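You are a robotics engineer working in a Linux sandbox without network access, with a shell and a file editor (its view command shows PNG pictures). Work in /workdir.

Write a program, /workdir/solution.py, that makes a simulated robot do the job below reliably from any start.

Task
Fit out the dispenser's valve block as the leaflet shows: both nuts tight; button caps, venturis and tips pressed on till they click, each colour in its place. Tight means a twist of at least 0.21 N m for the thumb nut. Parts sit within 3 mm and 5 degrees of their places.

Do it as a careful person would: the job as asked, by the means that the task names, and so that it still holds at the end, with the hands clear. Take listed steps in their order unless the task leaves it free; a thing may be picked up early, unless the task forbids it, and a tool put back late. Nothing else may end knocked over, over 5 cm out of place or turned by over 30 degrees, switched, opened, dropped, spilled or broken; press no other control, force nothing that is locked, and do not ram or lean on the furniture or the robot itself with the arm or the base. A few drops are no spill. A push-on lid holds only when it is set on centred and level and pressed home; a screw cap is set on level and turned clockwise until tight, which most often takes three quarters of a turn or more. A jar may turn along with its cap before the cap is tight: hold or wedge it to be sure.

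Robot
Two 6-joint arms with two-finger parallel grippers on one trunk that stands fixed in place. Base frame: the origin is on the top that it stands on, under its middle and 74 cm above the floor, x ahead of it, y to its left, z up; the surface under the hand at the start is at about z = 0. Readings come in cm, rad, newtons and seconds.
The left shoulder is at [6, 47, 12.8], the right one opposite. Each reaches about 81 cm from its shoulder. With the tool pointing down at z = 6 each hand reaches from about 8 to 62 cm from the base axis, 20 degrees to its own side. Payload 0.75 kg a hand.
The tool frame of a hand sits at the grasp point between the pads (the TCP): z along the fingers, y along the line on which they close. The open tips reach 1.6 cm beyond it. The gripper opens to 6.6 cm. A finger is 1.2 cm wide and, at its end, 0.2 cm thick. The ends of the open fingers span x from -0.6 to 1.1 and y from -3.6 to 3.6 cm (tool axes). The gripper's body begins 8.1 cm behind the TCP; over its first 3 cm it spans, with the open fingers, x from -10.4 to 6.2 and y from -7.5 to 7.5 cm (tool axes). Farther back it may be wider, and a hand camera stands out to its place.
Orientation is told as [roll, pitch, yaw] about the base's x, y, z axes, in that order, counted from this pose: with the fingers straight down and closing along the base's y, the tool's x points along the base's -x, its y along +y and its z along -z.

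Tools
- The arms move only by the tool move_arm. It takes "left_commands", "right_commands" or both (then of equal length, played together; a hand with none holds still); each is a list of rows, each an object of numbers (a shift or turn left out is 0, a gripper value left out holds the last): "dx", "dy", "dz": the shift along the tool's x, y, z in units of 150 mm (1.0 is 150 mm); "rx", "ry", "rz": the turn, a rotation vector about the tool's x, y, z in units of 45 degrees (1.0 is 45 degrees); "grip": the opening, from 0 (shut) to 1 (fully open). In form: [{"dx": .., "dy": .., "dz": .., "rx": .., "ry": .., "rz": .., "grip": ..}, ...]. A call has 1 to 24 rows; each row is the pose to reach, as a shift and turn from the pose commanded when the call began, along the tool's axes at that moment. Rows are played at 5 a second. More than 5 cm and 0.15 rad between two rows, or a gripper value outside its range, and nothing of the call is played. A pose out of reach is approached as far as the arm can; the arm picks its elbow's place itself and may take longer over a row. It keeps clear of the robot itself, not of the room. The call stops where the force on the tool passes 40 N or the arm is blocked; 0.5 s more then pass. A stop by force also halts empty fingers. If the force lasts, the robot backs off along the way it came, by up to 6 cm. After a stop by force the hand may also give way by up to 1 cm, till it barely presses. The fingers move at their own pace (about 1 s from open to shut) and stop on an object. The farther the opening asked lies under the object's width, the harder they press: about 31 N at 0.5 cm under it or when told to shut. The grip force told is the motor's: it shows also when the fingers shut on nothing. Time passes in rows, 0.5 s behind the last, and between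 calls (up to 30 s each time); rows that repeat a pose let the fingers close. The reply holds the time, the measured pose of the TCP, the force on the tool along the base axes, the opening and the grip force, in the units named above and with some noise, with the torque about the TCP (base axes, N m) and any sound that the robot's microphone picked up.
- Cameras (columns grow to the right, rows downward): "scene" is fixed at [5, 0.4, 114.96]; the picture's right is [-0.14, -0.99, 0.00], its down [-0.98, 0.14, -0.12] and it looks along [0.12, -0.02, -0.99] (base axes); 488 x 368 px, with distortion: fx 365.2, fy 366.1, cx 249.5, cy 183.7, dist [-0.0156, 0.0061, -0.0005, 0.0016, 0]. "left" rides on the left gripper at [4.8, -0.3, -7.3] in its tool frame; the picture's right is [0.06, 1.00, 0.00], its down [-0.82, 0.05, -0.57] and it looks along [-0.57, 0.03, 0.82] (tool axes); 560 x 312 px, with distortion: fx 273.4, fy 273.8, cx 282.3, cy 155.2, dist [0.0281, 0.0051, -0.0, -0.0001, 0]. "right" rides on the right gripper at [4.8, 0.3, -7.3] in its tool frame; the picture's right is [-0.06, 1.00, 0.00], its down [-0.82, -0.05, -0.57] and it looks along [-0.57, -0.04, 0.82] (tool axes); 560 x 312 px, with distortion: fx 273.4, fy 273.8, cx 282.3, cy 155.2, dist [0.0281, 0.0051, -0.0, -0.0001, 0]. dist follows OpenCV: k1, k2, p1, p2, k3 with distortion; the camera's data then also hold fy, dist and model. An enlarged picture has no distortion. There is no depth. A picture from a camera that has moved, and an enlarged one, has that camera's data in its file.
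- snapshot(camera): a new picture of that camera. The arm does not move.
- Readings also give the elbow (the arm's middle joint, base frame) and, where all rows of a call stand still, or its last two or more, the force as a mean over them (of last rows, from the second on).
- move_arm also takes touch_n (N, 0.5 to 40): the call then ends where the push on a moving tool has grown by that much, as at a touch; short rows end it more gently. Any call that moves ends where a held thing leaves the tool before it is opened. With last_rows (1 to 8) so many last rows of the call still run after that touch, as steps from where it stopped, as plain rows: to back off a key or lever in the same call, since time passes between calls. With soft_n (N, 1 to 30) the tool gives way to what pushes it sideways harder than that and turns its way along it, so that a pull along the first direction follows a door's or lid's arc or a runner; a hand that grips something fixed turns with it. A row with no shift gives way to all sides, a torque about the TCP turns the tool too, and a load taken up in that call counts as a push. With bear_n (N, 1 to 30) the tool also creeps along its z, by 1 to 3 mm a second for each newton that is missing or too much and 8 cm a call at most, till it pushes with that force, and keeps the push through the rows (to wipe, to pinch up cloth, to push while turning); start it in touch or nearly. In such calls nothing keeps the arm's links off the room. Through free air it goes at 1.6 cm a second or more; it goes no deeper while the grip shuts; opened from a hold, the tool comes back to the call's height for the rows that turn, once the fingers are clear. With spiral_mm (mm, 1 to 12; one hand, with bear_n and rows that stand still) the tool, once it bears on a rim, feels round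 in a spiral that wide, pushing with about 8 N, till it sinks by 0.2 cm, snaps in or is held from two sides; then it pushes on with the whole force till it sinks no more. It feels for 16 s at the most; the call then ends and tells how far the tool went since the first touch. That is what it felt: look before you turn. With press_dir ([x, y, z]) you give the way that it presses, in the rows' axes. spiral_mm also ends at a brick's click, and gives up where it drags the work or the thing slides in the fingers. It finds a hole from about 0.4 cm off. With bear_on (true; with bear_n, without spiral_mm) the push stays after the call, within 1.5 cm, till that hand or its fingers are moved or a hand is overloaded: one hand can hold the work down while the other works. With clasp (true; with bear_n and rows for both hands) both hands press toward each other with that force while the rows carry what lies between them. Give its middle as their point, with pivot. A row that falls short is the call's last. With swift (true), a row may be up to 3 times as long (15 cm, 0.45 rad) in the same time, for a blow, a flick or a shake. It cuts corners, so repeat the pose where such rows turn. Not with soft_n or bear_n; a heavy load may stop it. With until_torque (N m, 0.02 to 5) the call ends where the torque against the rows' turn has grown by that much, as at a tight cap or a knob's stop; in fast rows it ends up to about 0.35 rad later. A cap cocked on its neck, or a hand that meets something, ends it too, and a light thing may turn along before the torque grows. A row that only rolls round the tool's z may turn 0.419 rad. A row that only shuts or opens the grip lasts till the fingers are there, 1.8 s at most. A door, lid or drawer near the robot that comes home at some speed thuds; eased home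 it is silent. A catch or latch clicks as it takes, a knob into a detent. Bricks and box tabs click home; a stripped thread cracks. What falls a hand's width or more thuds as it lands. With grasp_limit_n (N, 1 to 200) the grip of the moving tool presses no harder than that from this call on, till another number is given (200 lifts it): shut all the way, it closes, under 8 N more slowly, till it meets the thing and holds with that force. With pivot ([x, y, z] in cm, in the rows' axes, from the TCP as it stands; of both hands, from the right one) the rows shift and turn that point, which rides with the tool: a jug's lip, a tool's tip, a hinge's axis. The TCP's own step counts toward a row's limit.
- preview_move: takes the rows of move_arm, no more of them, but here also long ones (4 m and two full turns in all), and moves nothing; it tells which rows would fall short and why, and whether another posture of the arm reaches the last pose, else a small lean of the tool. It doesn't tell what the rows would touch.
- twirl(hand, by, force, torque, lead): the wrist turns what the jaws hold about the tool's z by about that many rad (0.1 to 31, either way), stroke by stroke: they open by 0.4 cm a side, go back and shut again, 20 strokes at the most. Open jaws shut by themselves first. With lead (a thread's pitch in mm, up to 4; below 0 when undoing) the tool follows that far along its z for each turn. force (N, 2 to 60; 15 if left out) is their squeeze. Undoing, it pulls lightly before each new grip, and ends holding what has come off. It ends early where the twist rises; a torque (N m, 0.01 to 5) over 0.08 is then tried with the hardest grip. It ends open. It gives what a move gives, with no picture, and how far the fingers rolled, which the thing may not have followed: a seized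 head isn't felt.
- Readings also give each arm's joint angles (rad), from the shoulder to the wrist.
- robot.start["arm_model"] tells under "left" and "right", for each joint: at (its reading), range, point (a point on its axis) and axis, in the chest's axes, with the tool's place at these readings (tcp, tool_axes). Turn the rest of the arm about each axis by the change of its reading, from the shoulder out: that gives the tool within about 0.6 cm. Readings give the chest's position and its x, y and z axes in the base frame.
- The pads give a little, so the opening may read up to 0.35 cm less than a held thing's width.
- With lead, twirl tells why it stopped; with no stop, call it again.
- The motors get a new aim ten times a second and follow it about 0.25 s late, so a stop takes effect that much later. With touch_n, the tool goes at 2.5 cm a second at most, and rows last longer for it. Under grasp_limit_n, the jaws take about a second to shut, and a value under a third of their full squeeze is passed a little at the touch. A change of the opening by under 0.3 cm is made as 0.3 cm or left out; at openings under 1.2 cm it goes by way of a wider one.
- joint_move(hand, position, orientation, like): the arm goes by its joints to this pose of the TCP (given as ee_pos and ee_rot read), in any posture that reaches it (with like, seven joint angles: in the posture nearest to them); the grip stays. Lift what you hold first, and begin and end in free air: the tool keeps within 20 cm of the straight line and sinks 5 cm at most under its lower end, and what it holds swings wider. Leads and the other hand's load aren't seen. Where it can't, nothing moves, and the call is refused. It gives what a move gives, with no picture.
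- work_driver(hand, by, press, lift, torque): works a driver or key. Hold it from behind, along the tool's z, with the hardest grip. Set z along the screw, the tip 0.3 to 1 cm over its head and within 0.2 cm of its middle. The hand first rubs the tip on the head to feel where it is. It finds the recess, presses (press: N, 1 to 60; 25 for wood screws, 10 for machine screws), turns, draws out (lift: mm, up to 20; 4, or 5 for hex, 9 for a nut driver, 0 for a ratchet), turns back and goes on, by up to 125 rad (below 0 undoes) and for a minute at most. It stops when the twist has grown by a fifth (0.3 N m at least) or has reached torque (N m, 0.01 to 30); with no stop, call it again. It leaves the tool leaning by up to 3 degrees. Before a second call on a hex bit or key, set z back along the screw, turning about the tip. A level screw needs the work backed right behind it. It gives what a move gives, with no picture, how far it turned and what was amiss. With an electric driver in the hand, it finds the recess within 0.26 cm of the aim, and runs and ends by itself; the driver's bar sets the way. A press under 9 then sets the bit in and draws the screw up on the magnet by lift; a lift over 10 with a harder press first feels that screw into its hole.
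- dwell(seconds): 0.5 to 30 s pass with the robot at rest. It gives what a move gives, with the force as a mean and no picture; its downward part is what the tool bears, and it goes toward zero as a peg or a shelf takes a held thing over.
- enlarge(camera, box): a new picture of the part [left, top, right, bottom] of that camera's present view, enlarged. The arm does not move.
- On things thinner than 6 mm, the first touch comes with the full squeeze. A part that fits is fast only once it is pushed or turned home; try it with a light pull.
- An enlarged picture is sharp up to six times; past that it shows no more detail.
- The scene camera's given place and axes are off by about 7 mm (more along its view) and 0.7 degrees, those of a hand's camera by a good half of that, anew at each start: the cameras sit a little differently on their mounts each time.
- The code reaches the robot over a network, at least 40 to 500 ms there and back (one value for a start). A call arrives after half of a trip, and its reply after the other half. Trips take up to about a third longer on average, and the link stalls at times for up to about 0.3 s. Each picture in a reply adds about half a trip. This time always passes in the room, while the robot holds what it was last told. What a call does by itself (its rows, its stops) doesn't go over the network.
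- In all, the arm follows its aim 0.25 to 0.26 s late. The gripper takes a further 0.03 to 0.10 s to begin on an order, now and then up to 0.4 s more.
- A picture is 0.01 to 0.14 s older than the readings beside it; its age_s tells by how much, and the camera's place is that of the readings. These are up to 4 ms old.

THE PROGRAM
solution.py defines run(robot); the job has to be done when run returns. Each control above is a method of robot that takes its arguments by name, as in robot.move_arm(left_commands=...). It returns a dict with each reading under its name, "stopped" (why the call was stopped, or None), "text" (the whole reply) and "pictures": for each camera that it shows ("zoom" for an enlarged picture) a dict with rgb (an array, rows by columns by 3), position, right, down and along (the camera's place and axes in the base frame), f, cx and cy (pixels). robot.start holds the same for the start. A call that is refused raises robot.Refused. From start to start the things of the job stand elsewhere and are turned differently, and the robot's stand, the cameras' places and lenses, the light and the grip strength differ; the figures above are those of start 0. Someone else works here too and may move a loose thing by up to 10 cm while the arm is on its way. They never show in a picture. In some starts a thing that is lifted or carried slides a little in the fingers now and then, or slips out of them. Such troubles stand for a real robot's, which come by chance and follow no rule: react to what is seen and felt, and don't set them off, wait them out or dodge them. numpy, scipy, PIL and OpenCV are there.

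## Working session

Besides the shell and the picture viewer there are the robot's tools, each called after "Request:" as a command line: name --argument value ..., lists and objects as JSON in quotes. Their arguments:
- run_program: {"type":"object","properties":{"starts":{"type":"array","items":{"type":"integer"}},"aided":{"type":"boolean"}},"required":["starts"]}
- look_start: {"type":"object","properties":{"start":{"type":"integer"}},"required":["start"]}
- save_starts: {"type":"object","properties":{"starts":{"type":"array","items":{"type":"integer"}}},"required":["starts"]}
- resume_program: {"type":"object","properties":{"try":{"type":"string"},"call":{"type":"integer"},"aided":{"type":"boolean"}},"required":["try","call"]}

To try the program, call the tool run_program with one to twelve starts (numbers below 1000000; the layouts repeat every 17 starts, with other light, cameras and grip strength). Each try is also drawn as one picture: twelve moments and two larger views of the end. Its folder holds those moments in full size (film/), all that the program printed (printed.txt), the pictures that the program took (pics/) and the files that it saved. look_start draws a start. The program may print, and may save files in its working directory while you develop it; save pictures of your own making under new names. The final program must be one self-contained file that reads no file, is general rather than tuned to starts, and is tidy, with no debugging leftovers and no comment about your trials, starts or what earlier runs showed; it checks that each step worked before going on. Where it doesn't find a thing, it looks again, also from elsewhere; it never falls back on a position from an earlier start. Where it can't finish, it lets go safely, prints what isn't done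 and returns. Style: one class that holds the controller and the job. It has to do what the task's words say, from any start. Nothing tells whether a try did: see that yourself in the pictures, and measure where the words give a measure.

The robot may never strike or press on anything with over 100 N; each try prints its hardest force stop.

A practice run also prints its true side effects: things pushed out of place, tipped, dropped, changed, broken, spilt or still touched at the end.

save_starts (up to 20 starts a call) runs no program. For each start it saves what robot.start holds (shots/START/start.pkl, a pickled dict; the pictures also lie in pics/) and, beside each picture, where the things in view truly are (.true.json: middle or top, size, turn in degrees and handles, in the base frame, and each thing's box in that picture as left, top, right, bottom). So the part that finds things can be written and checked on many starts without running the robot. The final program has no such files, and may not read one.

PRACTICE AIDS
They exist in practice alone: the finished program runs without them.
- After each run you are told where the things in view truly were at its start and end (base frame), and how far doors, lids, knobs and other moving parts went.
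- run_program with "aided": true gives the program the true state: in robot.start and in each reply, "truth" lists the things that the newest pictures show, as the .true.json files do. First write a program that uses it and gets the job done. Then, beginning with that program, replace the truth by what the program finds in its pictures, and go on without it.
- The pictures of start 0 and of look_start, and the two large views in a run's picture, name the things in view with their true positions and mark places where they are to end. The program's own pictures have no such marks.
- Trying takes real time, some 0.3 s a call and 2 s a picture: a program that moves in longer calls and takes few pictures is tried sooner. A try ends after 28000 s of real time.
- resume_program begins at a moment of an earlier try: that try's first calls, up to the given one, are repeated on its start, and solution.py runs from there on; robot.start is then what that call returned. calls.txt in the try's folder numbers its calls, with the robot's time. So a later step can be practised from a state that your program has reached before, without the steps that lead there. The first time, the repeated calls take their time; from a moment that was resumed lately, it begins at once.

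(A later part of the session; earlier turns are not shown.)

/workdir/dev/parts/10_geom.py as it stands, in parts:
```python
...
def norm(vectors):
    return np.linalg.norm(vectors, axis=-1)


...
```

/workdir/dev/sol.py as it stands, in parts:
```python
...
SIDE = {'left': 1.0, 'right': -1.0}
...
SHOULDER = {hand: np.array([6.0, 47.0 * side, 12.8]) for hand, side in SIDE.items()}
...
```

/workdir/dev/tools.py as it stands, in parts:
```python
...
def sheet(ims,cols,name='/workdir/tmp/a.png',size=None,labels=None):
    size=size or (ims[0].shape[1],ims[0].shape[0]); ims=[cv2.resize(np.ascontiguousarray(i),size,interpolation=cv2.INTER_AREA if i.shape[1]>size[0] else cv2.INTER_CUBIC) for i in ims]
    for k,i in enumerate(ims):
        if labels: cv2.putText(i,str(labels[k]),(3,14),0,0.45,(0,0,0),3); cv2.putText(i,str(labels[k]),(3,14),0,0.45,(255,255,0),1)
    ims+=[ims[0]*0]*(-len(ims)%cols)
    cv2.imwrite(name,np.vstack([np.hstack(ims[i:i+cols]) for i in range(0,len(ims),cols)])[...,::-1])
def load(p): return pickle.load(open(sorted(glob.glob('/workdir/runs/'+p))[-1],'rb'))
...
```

```bash
cd /workdir && cat dev/parts/30_see.py
```

```text
    # ---------------------------------------------------------------- seeing

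    def shoot(self, hand, box=(0, 0) + PICTURE):
        """An undistorted picture, with the readings that belong to it."""
        picture = self.call('enlarge', camera=hand, box=[float(v) for v in box])['pictures']['zoom']
        shot = SimpleNamespace(hand=hand, rgb=picture['rgb'], f=picture['f'], width=self.width(hand),
                               centre=np.array([picture['cx'], picture['cy']]),
                               reading=self.joints(hand) - self.offset[hand])
        return self.develop(shot)

    def develop(self, shot):
        """Give a picture its true camera pose and mark the pixels that the fingers leave free."""
        shot.tool = forward(shot.hand, shot.reading + self.offset[shot.hand])
        shot.camera = shot.tool @ self.mount[shot.hand]
        shot.tone = cv2.GaussianBlur(shot.rgb.astype(np.float32), (0, 0), 0.8)
        shot.free = self.past_fingers(shot)
        return shot

    @staticmethod
    def past_fingers(shot):
        mask = np.ones(PICTURE[::-1], np.uint8)
        for side in (1, -1):
            corners = apply(shot.tool, finger(shot.width, side, np.array([1.63, -4.0, -4.8])))
            hull = cv2.convexHull(project(shot, corners).round().astype(np.int32))
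            cv2.fillPoly(mask, [hull], 0)
            cv2.polylines(mask, [hull], True, 0, int(shot.f / 60) + 3)
        return mask > 0

    @staticmethod
    def edges(shot, form, frame, others=(), spacing=5):
        """The edge points of a shape that the picture should show: places, pixels and normals."""
        eye = shot.camera[:3, 3]
        local_eye = apply(inverse(frame), [eye])[0]
        local, ways = outline(form, local_eye, spacing * norm(local_eye) / shot.f)
        points = apply(frame, local)
        pixels = project(shot, points)
        seen = ((pixels > 3) & (pixels < np.subtract(PICTURE, 4))).all(1)
        seen &= apply(inverse(shot.camera), points)[:, 2] > 2
        seen[seen] = shot.free[pixels[seen, 1].astype(int), pixels[seen, 0].astype(int)]
        for body, place in [(form, frame), *others]:
            back = inverse(place)
            seen[seen] = ~hidden(body, apply(back, points[seen]), apply(back, [eye])[0])
        along = project(shot, points[seen] + 0.01 * ways[seen] @ frame[:3, :3].T) - pixels[seen]
        normals = along[:, ::-1] * (1, -1) / (norm(along)[:, None] + 1e-12)
        return points[seen], pixels[seen], normals

    @staticmethod
    def nearest_edge(shot, pixels, normals, scale):
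        """How far along each normal the likeliest edge lies, and how clear it is (0 to 1)."""
        reach = int(2 * scale) + 2
        steps = np.arange(-reach - 1, reach + 2)
        strip = 0
        for aside in (-1.5, 0, 1.5):
            at = (pixels + aside * normals[:, ::-1] * (1, -1))[:, None] + normals[:, None] * steps[:, None]
            strip = strip + cv2.remap(shot.tone, at.astype(np.float32), None, cv2.INTER_LINEAR,
                                      borderMode=cv2.BORDER_REPLICATE) / 3
        slope = norm(strip[:, 2:] - strip[:, :-2]) / (strip.mean((1, 2))[:, None] + 20)
        before, here, after, steps = slope[:, :-2], slope[:, 1:-1], slope[:, 2:], steps[2:-2]
        merit = ((here > before) & (here >= after)) * here / (here + 0.15)
        pick = np.arange(len(slope)), (merit * np.exp(-(steps / scale) ** 2 / 2.9)).argmax(1)
        before, here, after = before[pick], here[pick], after[pick]
        offset = steps[pick[1]] + (before - after) / np.minimum(2 * (before - 2 * here + after), -1e-6)
        found = merit[pick] > 0
        return np.where(found, offset, 0), found * here ** 2 / (here ** 2 + 0.04 ** 2)

    def fit(self, shots, form, frame, spread, axes=None, scales=(5, 3.5, 2.5, 1.7, 1.2, 1), others=()):
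        """Move a shape till its edges lie on those of the pictures.  `spread` tells how far it may
        shift along and turn about `axes`; the score is the share of its edges that were found."""
        axes = pose(frame[:3, 3]) if axes is None else axes
        state, prior = np.zeros(6), np.diag(1 / np.square(spread))
        result = SimpleNamespace(frame=frame, score=0.0, count=0, information=prior)
        for scale in scales:
            rows = []
            for shot in shots:
                points, pixels, normals = self.edges(shot, form, result.frame, others)
                if len(points):
                    seen = apply(inverse(shot.camera), points)
                    pull = np.c_[normals, -(normals * seen[:, :2]).sum(1) / seen[:, 2]]
                    pull = pull * shot.f / seen[:, 2:] @ shot.camera[:3, :3].T @ axes[:3, :3]
                    lever = apply(inverse(axes), points) - state[:3]
                    rows.append(np.c_[pull, np.cross(lever, pull),
                                      np.transpose(self.nearest_edge(shot, pixels, normals, scale))])
            if sum(map(len, rows)) < 12:
                return result
            slopes, offsets, clear = np.split(np.vstack(rows), [6, 7], axis=1)
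            step = np.zeros(6)
            for _ in range(6):
                misses = offsets - slopes @ step[:, None]
                weighted = slopes * clear / (1 + (2 * misses / scale) ** 2) ** 2 / scale ** 2
                information = weighted.T @ slopes + prior
                step = np.linalg.solve(information, weighted.T @ offsets[:, 0] - prior @ state)
            state = twist(pose(state[:3] + step[:3], step[3:]) @ pose(turn=state[3:]))
            result = SimpleNamespace(frame=axes @ pose(state[:3], state[3:]) @ inverse(axes) @ frame,
                                     score=np.mean(clear * (np.abs(misses) < scale)),
                                     count=len(slopes), information=information)
        return result

    @staticmethod
    def from_above(shot, image, corner, size, cell, height):
        """Lay a picture onto a level grid (rows along y, columns along x); unseen cells are 0."""
        grid = pose((*corner, height)) @ np.diag([cell, cell, 1, 1])
        lens = np.array([[shot.f, 0, shot.centre[0]], [0, shot.f, shot.centre[1]], [0, 0, 1]])
        warp = lens @ (inverse(shot.camera) @ grid)[:3, [0, 1, 3]]
        flat = cv2.warpPerspective(np.float32(image), warp, size,
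                                   flags=cv2.INTER_LINEAR | cv2.WARP_INVERSE_MAP)
        columns, rows = np.meshgrid(np.arange(size[0]), np.arange(size[1]))
        flat[warp[2, 0] * columns + warp[2, 1] * rows + warp[2, 2] < 2] = 0
        return flat

    def search(self, shots, form, guess, level, span, turns=(0,), rises=(0,)):
        """Likely poses of a large shape, up to `span` from a guess, by the run of its edges."""
        cell, half = 0.15, 150
        slack = int(span / cell)
        corner, size = guess[:2, 3] - (half + slack) * cell, (2 * (half + slack),) * 2
        field, views = 0, 0
        for shot in shots:
            tone = self.from_above(shot, np.log(shot.tone + 20), corner, size, cell, level)
            free = self.from_above(shot, shot.free, corner, size, cell, level)
            free = (cv2.erode(free, np.ones((5, 5))) > 0.99)[..., None]
            gx, gy = (cv2.Sobel(tone, cv2.CV_32F, *order) / 4 for order in ((1, 0), (0, 1)))
            xx, xy, yy = (cv2.transform(a * b, np.ones((1, 3))) for a, b in ((gx, gx), (gx, gy), (gy, gy)))
            field = field + np.dstack([xx - yy, 2 * xy]) * free / (xx + yy + 0.08 ** 2)[..., None]
            views = views + free
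        field = cv2.GaussianBlur(np.float32(field / np.maximum(views, 1)), (0, 0), 1.5)
        eye, found = shots[0].camera[:3, 3] if len(shots) == 1 else guess[:3, 3] + (0, 0, 1000), []
        for turn, rise in itertools.product(turns, rises):
            frame = lifted(guess, rise) @ spin(2, turn)
            local_eye = apply(inverse(frame), [eye])[0]
            local, ways = outline(form, local_eye, 0.4)
            seen = ~hidden(form, local, local_eye)
            flat = [eye[:2] + (points - eye)[:, :2] * (level - eye[2]) / (points - eye)[:, 2:]
                    for points in (apply(frame, local[seen] + k * ways[seen]) for k in (0, 0.01))]
            angle = 2 * np.arctan2(*(flat[1] - flat[0]).T[::-1])
            cells = np.clip(((flat[0] - guess[:2, 3]) / cell).round().astype(int) + half, 0, 2 * half - 1)
            pattern = np.zeros((2 * half, 2 * half, 2), np.float32)
            pattern[cells[:, 1], cells[:, 0]] = -np.c_[np.cos(angle), np.sin(angle)]
            match = cv2.matchTemplate(field, pattern, cv2.TM_CCORR)
            for _ in range(3):
                _, best, _, at = cv2.minMaxLoc(match)
                found.append((best, pose((*(np.array(at) - slack) * cell, 0)) @ frame))
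                cv2.circle(match, at, int(2 / cell), 0, -1)
        return [frame for _, frame in sorted(found, key=lambda item: -item[0])]

    # ---------------------------------------------------------------- calibration

    def find_block(self, shot, guess, span, turns=(0,), rises=(0,), tries=2):
        """The block's pose as this picture alone gives it."""
        guesses = self.search([shot], BLOCK, guess, BLOCK_HEIGHT + 1, span, turns, rises)[:tries]
        fits = [self.fit([shot], BLOCK, frame, (3, 3, 3, 0.1, 0.1, 0.1), scales=(6, 4, 3, 2, 1.5, 1, 1))
                for frame in guesses]
        return max(fits, key=lambda found: (found.score - 0.5) * found.count)

    def note(self, shot, found):
        """Keep a sighting of the block: its pose in the camera's frame and how sure that is."""
        lever = np.eye(6)
        lever[:3, 3:] = np.cross(np.eye(3), shot.camera[:3, 3] - found.frame[:3, 3]).T
        doubt = lever @ np.linalg.inv(found.information) @ lever.T * 2
        doubt += np.diag(np.square([0.03, 0.03, 0.03, 0.001, 0.001, 0.001]))
        self.sightings.append((shot.hand, shot.reading, inverse(found.frame) @ shot.camera,
                               np.linalg.inv(np.linalg.cholesky(doubt))))

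    def calibrate(self):
        """Joint offsets, camera mounts and the block's pose that explain all sightings best."""
        def unpack(x):
            return (pose((x[0], x[1], x[2]), (0, 0, x[3])), dict(zip(SIDE, x[4:16].reshape(2, 6))),
                    {hand: self.given[hand] @ pose(*part)
                     for hand, part in zip(SIDE, x[16:].reshape(2, 2, 3))})

        def misses(x):
            block, offset, mount = unpack(x)
            out = [(x - usual) / spread]
            for hand in {sighting[0] for sighting in self.sightings}:
                readings, seen, whiten = map(np.array, zip(*[
                    sighting[1:] for sighting in self.sightings if sighting[0] == hand]))
                seen, meant = block @ seen, forward(hand, readings + offset[hand]) @ mount[hand]
                miss = np.c_[(meant - seen)[:, :3, 3], twist(meant @ inverse(seen))[:, 3:]]
                miss = np.einsum('nij,nj->ni', whiten, miss)
                out.append((miss / (1 + (norm(miss)[:, None] / 6) ** 2) ** 0.25).ravel())
            return np.concatenate(out)

        usual = np.r_[self.block[:2, 3], BLOCK_HEIGHT, twist(self.block)[5], np.zeros(24)]
        spread = np.r_[50, 50, 0.1, 1, [0.012, 0.012, 0.012, 0.04, 0.04, 0.04] * 2,
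                       [0.4, 0.4, 0.4, 0.007, 0.007, 0.007] * 2]
        self.block, self.offset, self.mount = unpack(least_squares(misses, usual, x_scale=spread).x)

    def sight_block(self, hand, tool, guess, *search, least=0.65):
        """Look for the block from a tool pose, and learn from what shows."""
        if tool is None or not self.travel(hand, tool, exact=True):
            return None
        shot = self.shoot(hand)
        found = self.find_block(shot, guess, *search)
        return (shot, found) if found.score > least and found.count > 200 else None

    def locate_block(self):
        """Look over the middle of the table till the block shows."""
        for hand, place in (('right', (26, 0)), ('right', (18, -6)), ('left', (24, 8)),
                            ('right', (34, -10)), ('left', (34, 12))):
            self.make_way(hand)
            tool = self.vantage(hand, np.array([*place, 4.0]), 32, lengthwise=(0, 1, 0))
            seen = self.sight_block(hand, tool, pose((*place, BLOCK_HEIGHT)), 18,
                                    np.arange(-0.42, 0.43, 0.06), (-1.2, 0, 1.2), 8)
            if seen:
                self.block = pose((*seen[1].frame[:2, 3], BLOCK_HEIGHT), (0, 0, twist(seen[1].frame)[5]))
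                return True
        return False

    def learn(self, hand):
        """Look at the block from many sides, to learn where it is and how this arm truly stands."""
        side, count = SIDE[hand], 0
        self.make_way(hand)
        views = ((0, 31, 0, None), (0, 33, 0.2, 0), (4, 22, 0.25, -0.4), (6, 19, 0.3, -1), (6, 17, 0.4, -2),
                 (2, 18, 0.7, -1.4), (-4, 19, 0.6, -1.3), (8, 17, 0.7, -0.3), (9, 17, 0.4, 0.7),
                 (9, 18, 0.3, 2.0), (10, 17, 0.5, 3.1), (9, 15, 0.05, 0.5))
        for along, distance, slant, bearing in views:
            if count and distance > 30:
                continue
            middle = apply(self.block, [(-2, along * side, 1)])[0]
            tool = self.vantage(hand, middle, distance, slant, bearing and bearing * side,
                                None if count else self.block[:3, 1])
            search = (((9, (-0.06, 0, 0.06), (-1.2, 0, 1.2), 8), (3, (-0.05, 0, 0.05), (-0.7, 0.7), 3), (2,))
                      [min(count, 1) + (count > 4)])
            seen = self.sight_block(hand, tool, self.block, *search)
            if seen:
                self.note(*seen)
                self.calibrate()
                count += 1
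        return count >= 6

    def sweep(self, hand, cells):
        """Pictures from above that between them show these points of the table."""
        shots, left = [], np.ones(len(cells), bool)
        near = norm(cells[:, None] - cells[None]) < 11
        self.make_way(hand)
        while left.any():
            way = norm(cells - self.tool(hand)[:3, 3])
            best = np.argmax(np.where(left, (near & left).sum(1) - 0.25 * way, -np.inf))
            tool = self.vantage(hand, cells[near[best] & left].mean(0), 32, 0.1)
            left[best] = False
            if tool is not None and self.travel(hand, tool, exact=True):
                shots.append(self.shoot(hand))
                left &= ~self.shows(shots[-1], cells)
            else:
                left &= ~near[best]
        return shots

    def shows(self, shot, points):
        """Which of these points lie well inside a picture, seen steeply and past the block."""
        eye = shot.camera[:3, 3]
        inside = cv2.erode(shot.free.astype(np.uint8), np.ones((31, 31)), borderValue=0)
        column, row = np.clip(project(shot, points), 0, np.subtract(PICTURE, 1)).astype(int).T
        steep = norm((points - eye)[:, :2]) < 1.0 * eye[2]
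        local = apply(inverse(self.block), np.vstack([points, eye]))
        return (inside[row, column] > 0) & steep & ~hidden(BLOCK, local[:-1], local[-1])

    def make_way(self, hand):
        """Take the other arm to its own side."""
        other = OTHER[hand]
        if norm(self.tool(other)[:3, 3] - PARK[other][:3, 3]) > 3:
            self.travel(other, PARK[other])
```

```bash
cd /workdir && cat dev/parts/40_find.py; cat dev/dbg.py dev/tools.py dev/build.py; cat solution.py
```

```text
    # ---------------------------------------------------------------- finding the parts

    def balance(self, shot):
        """Take the block's top as grey, for this camera's colours."""
        spots = [(x, y, 0) for x in (-8, -5.3, -1.6, 4.4) for y in (-13, -6.6, 0, 6.6, 13)]
        column, row = np.clip(project(shot, apply(self.block, spots)), 0, np.subtract(PICTURE, 1)).astype(int).T
        samples = shot.tone[row, column]
        self.greys[shot.hand] += list(samples[shot.free[row, column] & (samples.max(1) < 245)])

    def colour_mask(self, shot, colour):
        """The pixels that have a part's colour."""
        if not hasattr(shot, 'hsv'):
            grey = np.median([sample / sample.mean() for sample in self.greys[shot.hand]], 0)
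            shot.rgb_balanced = np.float32(shot.tone / grey)
            shot.hsv = cv2.cvtColor(shot.rgb_balanced, cv2.COLOR_RGB2HSV)
        hue, saturation, value = np.moveaxis(shot.hsv, -1, 0)
        if colour in HUES:
            centre, spread, least, most = HUES[colour]
            return ((np.abs((hue - centre + 180) % 360 - 180) < spread) & (saturation > least)
                    & (saturation <= most) & (value * saturation > 14))
        bluish = (np.abs(hue - 212) < 25) & (saturation > 0.13)
        ground = shot.free & (value > 0.6 * np.percentile(value[shot.free], 70)) & (saturation < 0.6)
        light = np.median(value[ground & bluish] if (ground & bluish).sum() > 3000 else value[ground])
        dark = (value < 0.33 * light) | ((value < 0.5 * light) & ~bluish & (saturation < 0.35))
        if colour == 'pale':
            return ~bluish & (saturation < 0.17) & ((value > 0.55 * light) | dark & (value > 0.25 * light))
        return dark | self.colour_mask(shot, 'red')

    def covered(self, shot, solids):
        """The pixels that these obstacles take up."""
        groups = []
        for body in solids:
            points = surface(body)
            groups.append(project(shot, points[apply(inverse(shot.camera), points)[:, 2] > 1]))
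        return fill(np.zeros(PICTURE[::-1], np.uint8), groups) > 0

    def match(self, shot, evidence, kind, frame, reach):
        """Slide a part's silhouette over the evidence (1 its colour, -1 not, 0 hidden).  Gives the
        shift in pixels, the pixels gained, and how well silhouette and colour agree (up to 1)."""
        groups = hulls(shot, FORMS[kind], frame)
        size = np.ptp(groups.reshape(-1, 2), axis=0)
        border = 0.12 * size.min() + 2
        low = np.floor(groups.min((0, 1)) - border - 1).astype(int)
        width, height = (size + 2 * border + 4).astype(int)
        if max(width, height) > 700:
            return np.zeros(2), -np.inf, 0.0
        inside = fill(np.zeros((height, width), np.uint8), groups - low)
        around = cv2.dilate(inside, disc(border)) - inside
        move = np.float32([[1, 0, reach - low[0]], [0, 1, reach - low[1]]])
        patch = cv2.warpAffine(evidence, move, (width + 2 * reach, height + 2 * reach))
        gain = cv2.matchTemplate(patch, np.float32(inside) - 0.3 * np.float32(around), cv2.TM_CCORR)
        column, row = cv2.minMaxLoc(gain)[3]
        patch = patch[row:row + height, column:column + width]
        hit, miss = ((patch == sign)[inside > 0].sum() for sign in (1, -1))
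        spill, unseen = (patch == 1)[around > 0].sum(), inside.sum() - hit - miss
        return np.array([column, row]) - reach, hit - miss, hit / (hit + miss + spill + 0.3 * unseen + 1)

    def support(self, place):
        """The height of what lies under a place."""
        tops = [body for body in self.tops() if gaps(np.r_[place[:2], body.frame[2, 3]], [body]) < 0]
        return max([body.frame[2, 3] + body.half[2] for body in tops], default=0.0)

    def explain(self, shot, evidence, kind, pixel, reach):
        """The resting pose in which a part of this kind best explains a blob."""
        best = SimpleNamespace(agreement=0.0)
        ways = [(0, 0), (np.pi, 0)] + [(np.pi / 2, k * np.pi / 9) for k in range(18)]
        for level in {0.0} | {body.frame[2, 3] + body.half[2] for body in self.tops()}:
            place = on_level(shot, pixel, level + 1) - (0, 0, 1)
            if min(abs(self.support(place + (dx, dy, 0)) - level) for dx in (-1, 1) for dy in (-1, 1)) > 0.1:
                continue
            for tilt, heading in ways:
                frame = resting(kind, place, tilt, heading)
                centre = middle(kind, frame)
                shift, _, agreement = self.match(shot, evidence, kind, frame, reach)
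                frame = pose(on_level(shot, project(shot, [centre])[0] + shift, centre[2]) - centre) @ frame
                if agreement > best.agreement and abs(self.support(middle(kind, frame)) - level) < 0.1:
                    best = SimpleNamespace(kind=kind, frame=frame, agreement=agreement)
        return best

    def spot(self, shot, colours, near=None):
        """The loose parts of these colours that a picture shows, if asked only near a place."""
        found = []
        plain = shot.free & ~self.covered(shot, self.scenery())
        for colour in colours:
            mask = self.colour_mask(shot, colour) & plain
            scale = shot.f / shot.camera[2, 3]
            mask = cv2.morphologyEx(np.uint8(mask), cv2.MORPH_OPEN, disc(0.1 * scale))
            mask = cv2.morphologyEx(mask, cv2.MORPH_CLOSE, disc(0.5 * scale))
            evidence = np.float32(np.where(mask, 1, -1) * plain)
            _, _, stats, centres = cv2.connectedComponentsWithStats(mask)
            for (*_, width, height, area), pixel in zip(stats[1:], centres[1:]):
                place = on_level(shot, pixel, 1.0)
                ray = place - shot.camera[:3, 3]
                scale = shot.f / (ray @ shot.camera[:3, 2])
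                if (not 1.0 < area / scale ** 2 < 45 or norm(ray[:2]) > -1.5 * ray[2]
                        or near is not None and norm((place - near)[:2]) > 5):
                    continue
                reach = int(max(0.7 * scale, (max(width, height) - 3 * scale) / 2))
                best = max((self.explain(shot, evidence, kind, pixel, reach) for kind in COLOURS
                            if colour in COLOURS[kind]), key=lambda part: part.agreement)
                if best.agreement > 0.5:
                    best.colour = colour
                    found.append(best)
        return found

import sys,pickle,time,copy
sys.path.insert(0,'/workdir/dev')
from sol import *
np.set_printoptions(linewidth=200,suppress=True,precision=2)
def slim(sh):
    return SimpleNamespace(**{k:v for k,v in vars(sh).items() if k in ('hand','rgb','f','width','centre','reading','truth','time','tag','tool','camera')})
class D(Fitter):
    def __init__(s,robot,state=None):
        s.log=[]; s.shots=[]; s.tag=''; s.truth={}; s.t0=time.time()
        if state is None: Fitter.__init__(s,robot)
        else:
            s.__dict__.update(pickle.load(open(state,'rb'))); s.robot=robot; s.reply={**s.reply,**robot.start}
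    def call(s,name,**k):
        s.calls=getattr(s,'calls',0)+1
        return Fitter.call(s,name,**k)
    def checkpoint(s,name):
        pickle.dump({k:v for k,v in vars(s).items() if k not in('robot','log','shots','t0')},open(name+'.pkl','wb'))
        print('checkpoint',name,'call',s.calls,'t',s.reply['time'],'real',round(time.time()-s.t0))
    def play(s,hand,c,*a,**k):
        q0=s.joints(hand)-s.offset[hand]; t0=s.reply['time']
        ok=Fitter.play(s,hand,c,*a,**k); s.log.append((hand,np.array(c),q0,s.joints(hand)-s.offset[hand],t0,s.reply['time']))
        if not ok or 'short' in s.reply['text']: print('PLAY',s.calls,s.reply['text'][:300])
        return ok
    def shoot(s,hand,*a,**k):
        sh=Fitter.shoot(s,hand,*a,**k); sh.truth=s.reply.get('truth'); sh.time=s.reply['time']; sh.tag=s.tag
        s.shots.append(slim(sh)); return sh
    def dump(s,name='D.pkl'):
        pickle.dump(SimpleNamespace(**{k:v for k,v in vars(s).items() if k!='robot'}),open(name,'wb'))
import sys,pickle,glob,time,json
sys.path.insert(0,'/workdir/dev')
from sol import *
np.set_printoptions(linewidth=200,suppress=True,precision=3)
def sheet(ims,cols,name='/workdir/tmp/a.png',size=None,labels=None):
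    size=size or (ims[0].shape[1],ims[0].shape[0]); ims=[cv2.resize(np.ascontiguousarray(i),size,interpolation=cv2.INTER_AREA if i.shape[1]>size[0] else cv2.INTER_CUBIC) for i in ims]
    for k,i in enumerate(ims):
        if labels: cv2.putText(i,str(labels[k]),(3,14),0,0.45,(0,0,0),3); cv2.putText(i,str(labels[k]),(3,14),0,0.45,(255,255,0),1)
    ims+=[ims[0]*0]*(-len(ims)%cols)
    cv2.imwrite(name,np.vstack([np.hstack(ims[i:i+cols]) for i in range(0,len(ims),cols)])[...,::-1])
def load(p): return pickle.load(open(sorted(glob.glob('/workdir/runs/'+p))[-1],'rb'))
def bare(offset=None,mount=None):
    s=Fitter.__new__(Fitter); s.offset=offset or {h:np.zeros(6) for h in SIDE}; s.mount=mount; s.sightings=[]; s.parts=[]; s.fixtures=[]; return s
def overlay(shot,items,z=1,mask=True):
    im=cv2.resize(shot.rgb,None,fx=z,fy=z,interpolation=cv2.INTER_CUBIC).copy()
    if mask: cv2.drawContours(im,[((c+.5)*z).astype(int) for c in cv2.findContours(shot.free.astype(np.uint8),cv2.RETR_LIST,cv2.CHAIN_APPROX_NONE)[0]],-1,(255,0,255),1)
    for form,T in items:
        for u in Fitter.edges(shot,form,T)[1]:
            u=((u+.5)*z-.5).round().astype(int); im[u[1]:u[1]+1+(z>1),u[0]:u[0]+1+(z>1)]=(0,255,0)
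    return im
def revive(p):
    d=load(p); s=Fitter.__new__(Fitter); s.__dict__.update(vars(d)); return s
def mosaic(s,shots,level=0,corner=(-10,-75),size=(475,750),cell=0.2):
    best=np.zeros(size[::-1]); out=np.zeros(size[::-1]+(3,),np.uint8); X,Y=np.meshgrid(np.arange(size[0])*cell+corner[0],np.arange(size[1])*cell+corner[1])
    for sh in shots:
        s.develop(sh); e=sh.camera[:3,3]; w=(s.from_above(sh,sh.free,corner,size,cell,level)>0.99)*e[2]/np.sqrt((X-e[0])**2+(Y-e[1])**2+e[2]**2)
        m=w>best; best[m]=w[m]; out[m]=s.from_above(sh,sh.rgb,corner,size,cell,level)[m]
    return np.ascontiguousarray(out.transpose(1,0,2)[::-1,::-1])
def crop(sh,u,r): return cv2.getRectSubPix(sh.rgb,(2*r,2*r),tuple(map(float,u)))
def closeups(sts=(0,2,3,6,7,11,15)):
    C={}
    for st in sts:
        s=revive(f'014_start{st}/D.pkl')
        for sh in s.shots:
            if isinstance(sh.tag,tuple) and sh.f>400:
                s.develop(sh); C.setdefault(sh.tag[0],[]).append((st,sh,project(sh,sh.tag[1][None])[0]))
    return C
def parfit(s,make,par,items,free,scales=(4,3,2,1.5,1,1),spread=(1,1,.5,.05,.05,.05),verbose=True):
    """items: list of [shots, frame, others]; joint GN over shared params and per-item poses."""
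    par=dict(par)
    for sc in scales:
        form=make(par); H=np.eye(len(free))*4; g=np.zeros(len(free)); scs=[]
        for it in items:
            f=s.fit(it[0],form,it[1],spread,scales=(sc,sc),others=it[2]); it[1]=f.frame; scs.append(f.score); rows=[]
            for sh in it[0]:
                P,U,N=s.edges(sh,form,f.frame,it[2])
                if not len(P): continue
                eye=apply(inverse(f.frame),[sh.camera[:3,3]])[0]; step=5*norm(eye)/sh.f
                L=apply(f.frame,outline(form,eye,step)[0]); idx=np.argmin(norm(P[:,None]-L[None]),1)
                cols=[]
                for k in free:
                    L2=outline(make({**par,k:par[k]+1e-6}),eye,step)[0]
                    if len(L2)!=len(L): cols.append(0*idx); continue
                    cols.append(((project(sh,apply(f.frame,L2)[idx])-U)*N).sum(1)/1e-6)
                for j in range(6):
                    d=np.zeros(6); d[j]=1e-6; A=pose(f.frame[:3,3]); cols.append(((project(sh,apply(A@pose(d[:3],d[3:])@inverse(A),P))-U)*N).sum(1)/1e-6)
                o,w=s.nearest_edge(sh,U,N,sc); rows.append(np.c_[np.transpose(cols),o,w/(1+(o/sc)**2)**2])
            if not rows: continue
            R=np.vstack(rows); J,o,w=R[:,:-2],R[:,-2],R[:,-1]; A=J.T@(J*w[:,None]); b=J.T@(w*o); n=len(free)
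            K=A[:n,n:]@np.linalg.inv(A[n:,n:]+np.diag(1/np.square(spread))); H+=A[:n,:n]-K@A[n:,:n]; g+=b[:n]-K@b[n:]
        for k,d in zip(free,np.linalg.solve(H,g)): par[k]+=float(d)
    if verbose: print({k:round(v,3) for k,v in par.items()},'score',np.round(np.percentile(scs,[0,50,100]),2))
    return par
def recal(s):
    s.sightings=[]
    for sh in s.shots:
        if sh.tag=='cal':
            s.develop(sh); f=s.fit([sh],BLOCK,s.block,(3,3,3,.1,.1,.1),scales=(3,2,1.5,1,1))
            if f.score>.65: s.note(sh,f)
    s.calibrate()
    for sh in s.shots: s.develop(sh)
    return s
import glob
open('/workdir/dev/sol.py','w').write(''.join(open(f).read() for f in sorted(glob.glob('/workdir/dev/parts/*.py'))))
import sys
sys.path.insert(0,'/workdir/dev')
from dbg import *
class X(D):
    def find_block(s,*a):
        f=D.find_block(s,*a); (f.score<0.74) and print(f'{f.score:.2f}/{f.count}',end=' '); return f
def run(robot):
    s=X(robot)
    try:
        s.tag='cal'; base=list(s.fixtures); s.fixtures=base+[solid(pose((30,0,0)),(40,70,6))]
        s.locate_block(); s.learn('right'); s.learn('left')
        print('\nblock',twist(s.block)); 
        for h in SIDE: print(np.degrees(s.offset[h]),twist(inverse(s.given[h])@s.mount[h])*[1,1,1,57,57,57])
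        s.checkpoint('cal')
        pl=[t for sh in s.shots for t in sh.truth if 'plate' in t['name']][0]
        P=pose((*pl['centre'][:2],0),(0,0,np.radians(pl['yaw']+90)))
        s.fixtures.append(solid(P@pose((4,0,0))@spin(1,0.55)@pose((2,0,18)),(2,28,22)))
        s.tag='survey'
        for h in ('left','right'):
            cells=np.array([(x,y*SIDE[h],1.) for x in np.arange(0,67,3) for y in np.arange(0,59,3)])
            cells=cells[(gaps(cells,s.block_solids()+[base[0],solid(P@pose((30,0,0)),(24,20,9))])>0.5)&(norm(cells[:,:2]-SHOULDER[h][:2])>12)]
            print(h,len(s.sweep(h,cells)),s.reply['time'])
        things={}
        for sh in s.shots:
            for t in sh.truth:
                if 'plate' not in t['name']: things[(t['name'],*np.round(t['centre'][:2]))]=t
        s.fixtures[1]=solid(pose((30,0,0)),(40,70,2.0))
        for h in ('right','left'):
            s.make_way(h)
            for t in sorted(things.values(),key=lambda t:np.arctan2(t['centre'][1]-SHOULDER[h][1],t['centre'][0]-6)):
                c=np.array(t['centre'],float)
                if (c[1]>0)!=(h=='left'): continue
                for k,(d,sl) in enumerate(((16,0),(15,0.65))):
                    T=s.vantage(h,c,d,sl)
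                    if T is None: print('no view',t['name'],c); continue
                    s.tag=(t['name'],c,k); s.travel(h,T,True); sh=s.shoot(h)
                    u=np.clip(project(sh,c[None])[0],(140,78),(420,234)); s.shoot(h,np.r_[u-(140,78),u+(140,78)])
    finally: s.dump()
    print('done',s.reply['time'],round(time.time()-s.t0))
```

```bash
cd /workdir && ls; ls runs | tail -30; ls shots; ls start0/pics; cat shots/0/pics/*scene*.true.json | head -c 3000
```

```text
dev
pics
runs
shots
solution.py
start0
tmp
002_start1
003_start4
004_start4
005_start4
006_start4
007_start4
007_start5
008_start4
009_start7
010_start7
011_start0
011_start8
012_start0
012_start8
013_start0
013_start2
014_start0
014_start11
014_start15
014_start2
014_start3
014_start6
014_start7
014_start8
0
1
10
11
12
13
14
15
16
2
3
4
5
6
7
8
9
000_left.json
000_left.png
000_right.json
000_right.png
000_scene.json
000_scene.png
{"time_s": 0.0, "things": [{"name": "inlet strainer", "centre": [12.5, 28.2, 1.4], "size": [2.3, 2.2, 2.7], "yaw": -7.0, "tilt": 0, "foot_top_z": [0.0, 2.7], "box": [154, 216, 162, 224]}, {"name": "inlet strainer", "centre": [45.1, 23.9, 1.4], "size": [2.3, 2.2, 2.7], "yaw": -120.0, "tilt": 0, "foot_top_z": [0.0, 2.7], "box": [156, 114, 162, 121]}, {"name": "inlet strainer", "centre": [18.3, 11.8, 1.4], "size": [2.3, 2.2, 2.7], "yaw": -115.0, "tilt": 0, "foot_top_z": [0.0, 2.7], "box": [204, 191, 211, 199]}, {"name": "inlet strainer", "centre": [23.0, 33.2, 1.4], "size": [2.3, 2.2, 2.7], "yaw": 42.0, "tilt": 0, "foot_top_z": [0.0, 2.7], "box": [134, 185, 143, 193]}, {"name": "retaining plate", "centre": [45.8, -5.1, 1.8], "size": [32.4, 5.4, 0.8], "yaw": -91.0, "tilt": 0, "foot_top_z": [1.4, 2.2], "box": [211, 91, 299, 116]}, {"name": "venturi", "centre": [38.1, 40.4,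 1.2], "size": [2.3, 2.3, 5.6], "yaw": 161.0, "tilt": 90, "foot_top_z": [0.0, 2.3], "box": [109, 138, 117, 155]}, {"name": "metering tip", "centre": [25.1, -54.0, 0.8], "size": [1.5, 1.5, 3.0], "yaw": -155.0, "tilt": 90, "foot_top_z": [0.0, 1.6], "box": [402, 143, 411, 150]}, {"name": "button cap", "centre": [29.2, -43.4, 2.7], "size": [2.6, 2.6, 1.8], "yaw": 95.0, "tilt": 0, "foot_top_z": [1.8, 3.6], "box": [370, 133, 379, 142]}, {"name": "venturi", "centre": [35.3, 13.9, 1.2], "size": [2.3, 2.3, 5.6], "yaw": 70.0, "tilt": 90, "foot_top_z": [-0.5, 2.8], "box": [190, 135, 199, 153]}, {"name": "metering tip", "centre": [39.7, -25.1, 0.8], "size": [1.5, 1.5, 3.0], "yaw": -40.0, "tilt": 90, "foot_top_z": [0.0, 1.5], "box": [308, 112, 316, 119]}, {"name": "button cap", "centre": [33.6, -27.2, 1.3], "size": [2.6, 2.6, 1.8], "yaw": 36.0, "tilt": 89, "foot_top_z": [-0.5, 3.1], "box": [317, 127, 326, 136]}, {"name": "venturi", "centre": [52.6, 19.2, 1.2], "size": [2.3, 2.3, 5.6], "yaw": -79.0, "tilt": 90, "foot_top_z": [0.0, 2.3], "box": [166, 88, 177, 100]}, {"name": "metering tip", "centre": [23.8, -27.8, 0.8], "size": [1.5, 1.5, 3.0], "yaw": -49.0, "tilt": 90, "foot_top_z": [0.0, 1.5], "box": [324, 158, 332, 165]}, {"name": "button cap", "centre": [29.2, -52.3, 0.9], "size": [2.6, 2.6, 1.8], "yaw": 156.0, "tilt": 0, "foot_top_z": [0.0, 1.8], "box": [394, 132, 403, 139]}, {"name": "venturi", "centre": [60.8, 25.3, 1.2], "size": [2.3, 2.3, 5.6], "yaw": 63.0, "tilt": 90, "foot_top_z": [0.0, 2.3], "box": [143, 69, 160, 78]}, {"name": "metering tip", "centre": [26.3, -46.9, 0.8], "size": [1.5, 1.5, 3.0], "yaw": -122.0, "tilt": 90, "foot_top_z": [0.0, 1.5], "box": [382, 141, 387, 151]}]}
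```

View /workdir/start0/pics/000_scene.png

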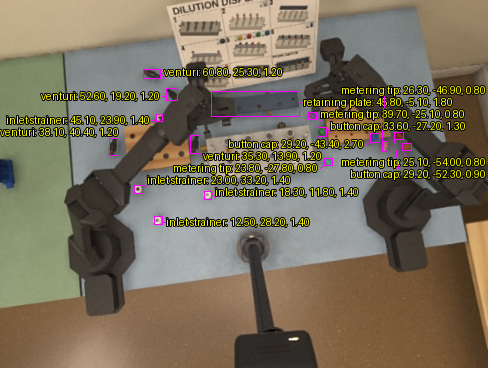

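```bash
cd /workdir && cat > tmp/q.py <<'E'
import sys; sys.path.insert(0,'/workdir/dev')
from tools import *
ims=[]
for st in range(17):
    d=pickle.load(open(f'shots/{st}/start.pkl','rb'))
    im=d['pictures']['scene']['rgb']
    ims.append(im[0:120,150:360])
sheet(ims,4,size=(420,240),labels=list(range(17)))
E
python tmp/q.py; ls runs/014_start7; ls pics | head
```

```text
D.pkl
cal.pkl
calls.txt
film
film.png
pics
printed.txt
solution.py
```

View /workdir/tmp/a.png

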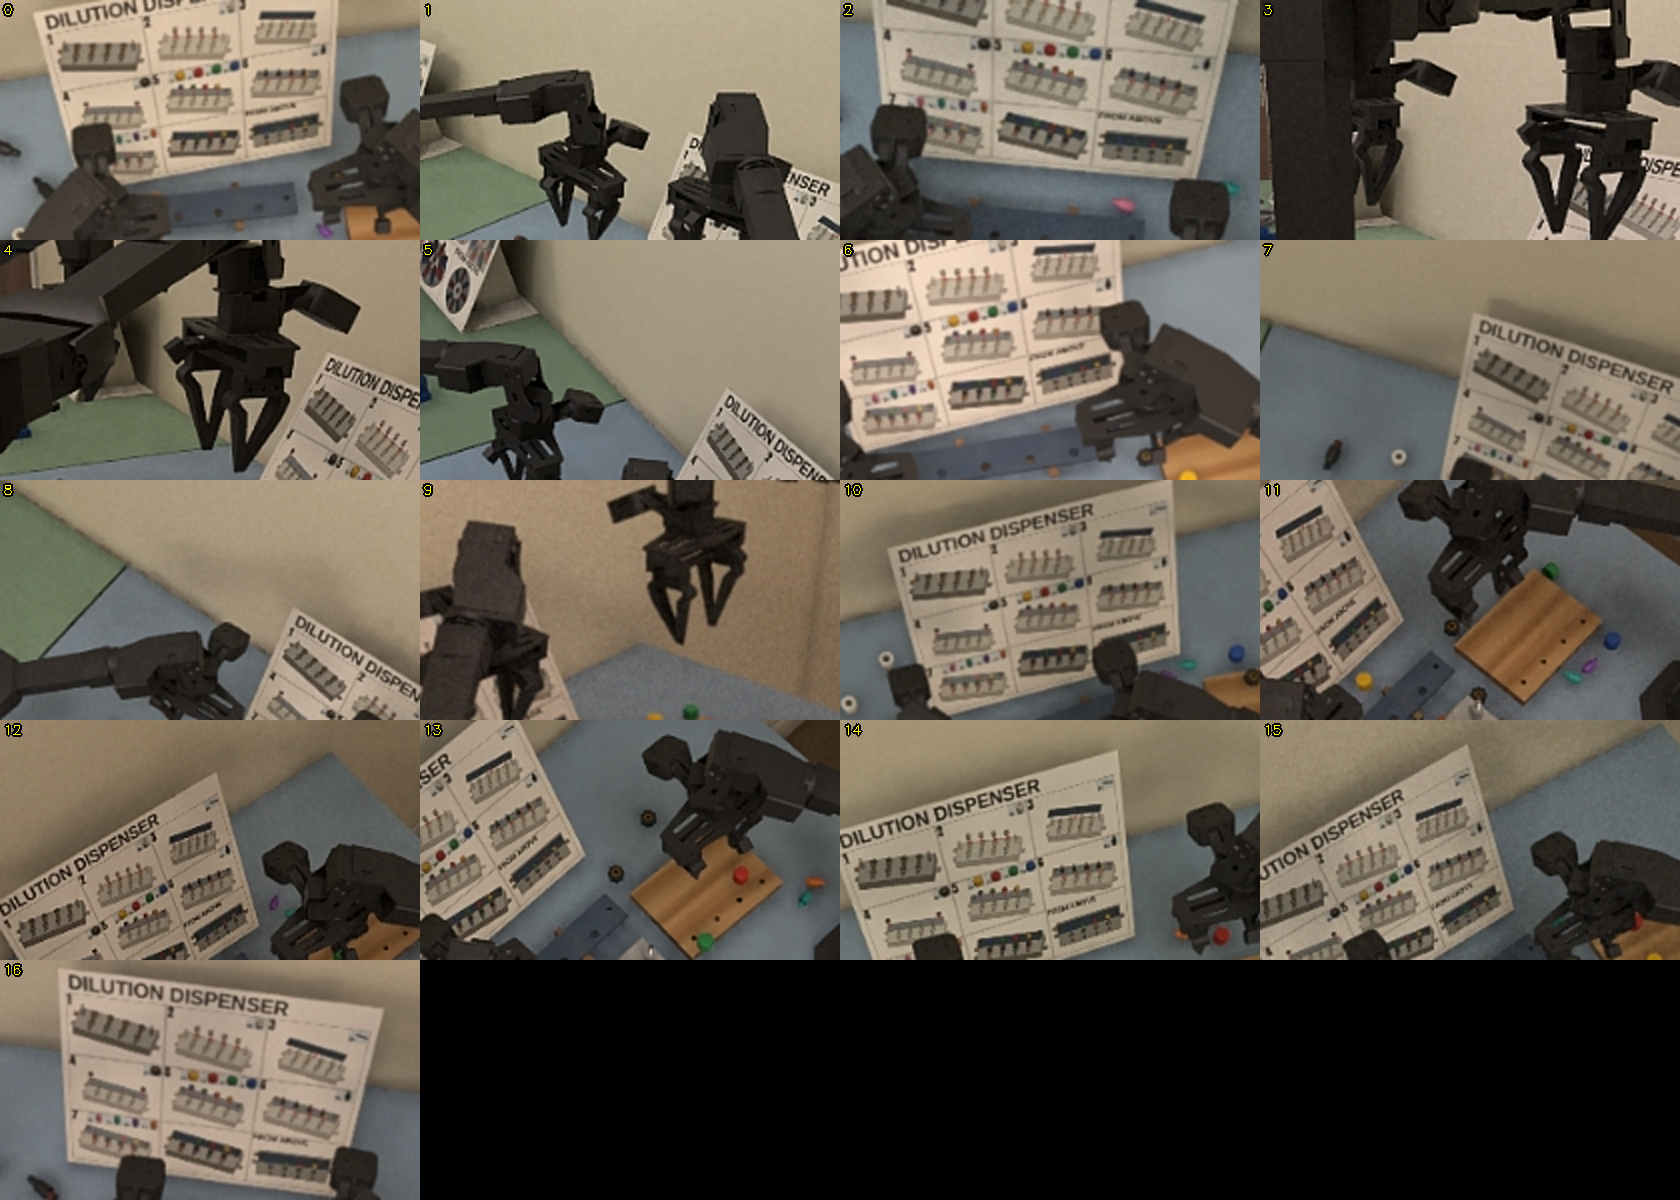

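```bash
cd /workdir && ls -lt tmp/*.py | head -8; cat tmp/f1.py | head -60; cat tmp/sc.py | head -40
```

```text
-rw-r--r-- 1 agent agent  270 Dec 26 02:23 tmp/q.py
-rw-r--r-- 1 agent agent 1302 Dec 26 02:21 tmp/p3.py
-rw-r--r-- 1 agent agent 1898 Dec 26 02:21 tmp/p2.py
-rw-r--r-- 1 agent agent 1118 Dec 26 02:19 tmp/p1.py
-rw-r--r-- 1 agent agent 1077 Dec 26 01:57 tmp/sc.py
-rw-r--r-- 1 agent agent 1381 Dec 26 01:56 tmp/id.py
-rw-r--r-- 1 agent agent 2184 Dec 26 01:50 tmp/f1.py
-rw-r--r-- 1 agent agent  873 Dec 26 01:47 tmp/k2.py
import sys; sys.path.insert(0,'dev')
from vis0 import *
from scipy.optimize import least_squares
np.set_printoptions(linewidth=200,suppress=True,precision=3)
D=pickle.load(open('runs/008_start4/F.pkl','rb'))
print([d[0] for d in D])
r=D[0][1]; p,R=pose(r,'right'); cp,cR=cam(D[0][2][0]); M0=R.T@cR; m0=R.T@(cp-p); print(M0,m0)
M=M0@rv(np.radians([0,.6,.17])); m=np.array([4.75,.3,-7.3])+[-.25,0,-.4]
def rayt(k,j,u,v):
    c=D[k][2][j]; u=(u-840*j+.5)/1.5-.5; v=(v-234*k+.5)/1.5-.5
    return M@np.array([(u-c['cx'])/c['f'],(v-c['cy'])/c['f'],1])
def tri(obs,s):
    A=[];b=[]
    for k,j,u,v in obs:
        d=rayt(k,j,u,v); d/=np.linalg.norm(d); P=np.eye(3)-np.outer(d,d); A.append(P); b.append(P@(m-[0,s*D[k][0]/2,0]))
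    return np.linalg.lstsq(np.vstack(A),np.concatenate(b),rcond=None)[0]
def line(obs,s,zs):
    def res(x):
        a,b=np.r_[x[:2],zs[0]],np.r_[x[2:],zs[1]]; out=[]
        for k,j,u,v in obs:
            o=m-[0,s*D[k][0]/2,0]; n=np.cross(a-o,b-o); d=rayt(k,j,u,v); out.append(n@d/np.linalg.norm(n)*400)
        return out
    x=least_squares(res,[0,0,1,0]); return x.x,x.fun
print('B',tri([(0,1,906,209),(2,1,1116,663)],-1),tri([(0,1,1611,162),(2,1,1394,645)],1))
print('A',tri([(0,1,893,209),(2,1,1103,663)],-1),tri([(0,1,1624,163),(2,1,1407,644)],1))
print('C',tri([(0,1,931,301),(2,1,1131,755)],-1),tri([(0,1,1597,261),(2,1,1392,740)],1))
print('apex',tri([(0,0,253,205),(2,0,349,667)],-1),tri([(0,0,590,186),(2,0,493,655)],1))
print('far inner',line([(0,0,288,180),(0,0,192,467),(2,0,367,642),(2,0,309,935),(4,0,403,1400)],-1,(1.6,-4)),line([(0,0,554,162),(0,0,695,467),(2,0,473,631),(2,0,540,935),(4,0,459,1400)],1,(1.6,-4)))
print('near outer',line([(0,0,274,143),(0,0,0,224),(2,0,357,605),(2,0,137,687),(4,0,414,1069),(4,0,248,1146)],-1,(1.6,-4)),line([(0,0,567,124),(0,0,839,172),(2,0,480,598),(2,0,688,658),(4,0,422,1069),(4,0,578,1128)],1,(1.6,-4)))
print('near inner',line([(0,0,279,144),(0,0,90,238),(2,0,362,606),(2,0,255,694),(4,0,416,1080),(4,0,375,1157)],-1,(1.6,-4)))
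print('base',tri([(2,0,188,688),(4,0,328,1147)],-1),tri([(2,0,630,661),(4,0,467,1139)],1))
for uv in [(120,1147),(50,1276)]:
    d=rayt(4,0,*uv); print(m+d*(-4.4-m[2])/d[2])
import sys,re; sys.path.insert(0,'dev')
from vis0 import *
import PIL.Image
np.set_printoptions(linewidth=200,suppress=True,precision=1)
S=pickle.load(open('runs/010_start7/S.pkl','rb'))
im=np.full((800,1500,3),255,np.uint8)
good=[];bad=[]
for path,t in S:
    m=re.search(r'\(row (\d+): (.*?);',t)
    k=int(m[1])-1 if m else 12
    good+=path[:k]
    if m and 'body' in m[2]: bad.append((path[k],t))
pickle.dump((good,[b[0] for b in bad]),open('tmp/sc.pkl','wb'))
def px(p,o): return int(o+(15-p[1])*6.5),int(600-p[0]*8)
for q in good[::3]:
    p,R,S_,E,W=fk('right',q,True); cv2.circle(im,px(W,100),2,(0,200,0),-1); cv2.circle(im,px(p,850),2,(0,200,0),-1)
for q,t in bad:
    p,R,S_,E,W=fk('right',q,True); cv2.circle(im,px(W,100),3,(0,0,255),-1); cv2.circle(im,px(p,850),3,(0,0,255),-1);cv2.line(im,px(W,100),px(p,100),(150,150,255),1)
for o in (100,850):
    for c in ((0,0),(6,-47)): cv2.circle(im,px(c,o),8,(0,0,0),2)
cv2.imwrite('tmp/a.png',im)
for q,t in bad[:25]:
    p,R,S_,E,W=fk('right',q,True); print(np.round(q,2).tolist(),p,W,re.search(r'short by.*?rad',t)[0])
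```

```bash
cd /workdir && cat > tmp/q.py <<'E'
import sys; sys.path.insert(0,'/workdir/dev')
from tools import *
from collections import Counter
for st in range(17):
    T={}
    for f in glob.glob(f'shots/{st}/pics/*.true.json'):
        for t in json.load(open(f))['things']: T[(t['name'],*t['centre'])]=t
    c=Counter(t['name'].split()[-1] for t in T.values())
    near=[(t['name'].split()[-1],t['centre'][:2],round(min(norm(np.array(t['centre'][:2])-SHOULDER[h][:2]) for h in SIDE),1)) for t in T.values() if min(norm(np.array(t['centre'][:2])-SHOULDER[h][:2]) for h in SIDE)<21 or min(norm(np.array(t['centre'][:2])-SHOULDER[h][:2]) for h in SIDE)>56 and 'plate' not in t['name']]
    print(st,dict(c),near,[(t['tilt'],t['centre'][2]) for t in T.values() if 'nut' in t['name']],{t['tilt'] for t in T.values() if 'strainer' in t['name']},{t['tilt'] for t in T.values() if 'tip' in t['name'] or 'vent' in t['name']})
E
python tmp/q.py
```

```text
0 {'strainer': 4, 'plate': 1, 'venturi': 4, 'tip': 4, 'cap': 3} [('strainer', [12.5, 28.2], np.float64(19.9)), ('tip', [25.1, -54.0], np.float64(20.3)), ('venturi', [60.8, 25.3], np.float64(58.9)), ('tip', [26.3, -46.9], np.float64(20.3))] [] {0} {90}
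1 {'strainer': 4, 'plate': 1, 'venturi': 4, 'tip': 4, 'cap': 3} [('strainer', [22.8, 34.9], np.float64(20.7)), ('tip', [22.2, -33.9], np.float64(20.8)), ('venturi', [21.2, 48.5], np.float64(15.3))] [] {0} {90}
2 {'strainer': 4, 'plate': 1, 'venturi': 4, 'tip': 4, 'cap': 3} [('strainer', [16.8, 32.8], np.float64(17.8)), ('strainer', [25.8, 43.6], np.float64(20.1)), ('venturi', [59.9, 31.7], np.float64(56.0)), ('tip', [49.6, -9.7], np.float64(57.4))] [] {0} {90}
3 {'strainer': 3, 'plate': 1, 'venturi': 4, 'tip': 4, 'cap': 4} [('cap', [26.4, -44.2], np.float64(20.6)), ('venturi', [15.0, 36.2], np.float64(14.1))] [] {0} {90}
4 {'strainer': 4, 'plate': 1, 'venturi': 3, 'tip': 4, 'cap': 4} [('tip', [21.5, -36.3], np.float64(18.8))] [] {0} {90}
5 {'strainer': 4, 'plate': 1, 'venturi': 4, 'tip': 4, 'cap': 3} [('venturi', [23.7, 49.6], np.float64(17.9))] [] {0} {90}
6 {'strainer': 4, 'plate': 1, 'venturi': 4, 'tip': 4, 'cap': 3} [('strainer', [16.5, 38.4], np.float64(13.6)), ('tip', [20.6, -42.1], np.float64(15.4)), ('venturi', [9.2, 28.6], np.float64(18.7))] [] {0} {90}
7 {'strainer': 3, 'plate': 1, 'venturi': 4, 'tip': 4, 'cap': 4} [('strainer', [12.7, 34.0], np.float64(14.6)), ('cap', [25.6, -40.6], np.float64(20.6))] [] {0} {90}
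8 {'strainer': 3, 'plate': 1, 'venturi': 4, 'tip': 4, 'cap': 4} [('strainer', [21.2, 44.0], np.float64(15.5)), ('venturi', [15.6, 31.6], np.float64(18.1)), ('cap', [13.3, -36.3], np.float64(13.0))] [] {0} {90}
9 {'strainer': 4, 'plate': 1, 'venturi': 4, 'tip': 4, 'cap': 3} [('venturi', [22.6, 39.5], np.float64(18.2)), ('venturi', [19.2, 31.9], np.float64(20.1)), ('tip', [21.8, -37.0], np.float64(18.7))] [] {0} {90}
10 {'strainer': 4, 'plate': 1, 'venturi': 4, 'tip': 4, 'cap': 3} [('strainer', [57.6, 24.2], np.float64(56.4)), ('strainer', [63.6, 16.6], np.float64(65.1)), ('venturi', [18.9, 35.5], np.float64(17.3))] [] {0} {90}
11 {'strainer': 4, 'plate': 1, 'venturi': 4, 'tip': 3, 'cap': 4} [('strainer', [51.0, 10.1], np.float64(58.2)), ('cap', [25.7, -47.6], np.float64(19.7)), ('tip', [25.5, -41.7], np.float64(20.2)), ('cap', [50.3, -7.3], np.float64(59.5))] [] {0} {90}
12 {'strainer': 4, 'plate': 1, 'venturi': 3, 'tip': 4, 'cap': 3, 'nut': 1} [('venturi', [56.1, 20.0], np.float64(56.9)), ('venturi', [17.6, 30.5], np.float64(20.2)), ('tip', [21.4, -46.0], np.float64(15.4))] [(0, 0.8)] {0} {90}
13 {'strainer': 4, 'plate': 1, 'venturi': 3, 'tip': 3, 'cap': 4, 'nut': 1} [('strainer', [11.8, 34.5], np.float64(13.8)), ('tip', [23.9, -51.2], np.float64(18.4)), ('tip', [23.0, -47.5], np.float64(17.0))] [(0, 0.8)] {0} {90}
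14 {'strainer': 4, 'plate': 1, 'venturi': 4, 'tip': 4, 'cap': 3} [('venturi', [16.4, 37.5], np.float64(14.1)), ('tip', [23.2, -39.4], np.float64(18.8))] [] {0} {90}
15 {'strainer': 4, 'plate': 1, 'venturi': 4, 'tip': 3, 'cap': 4} [('strainer', [16.0, 36.3], np.float64(14.6))] [] {0} {90}
16 {'strainer': 3, 'plate': 1, 'venturi': 4, 'tip': 4, 'cap': 4} [] [] {0} {90}
```

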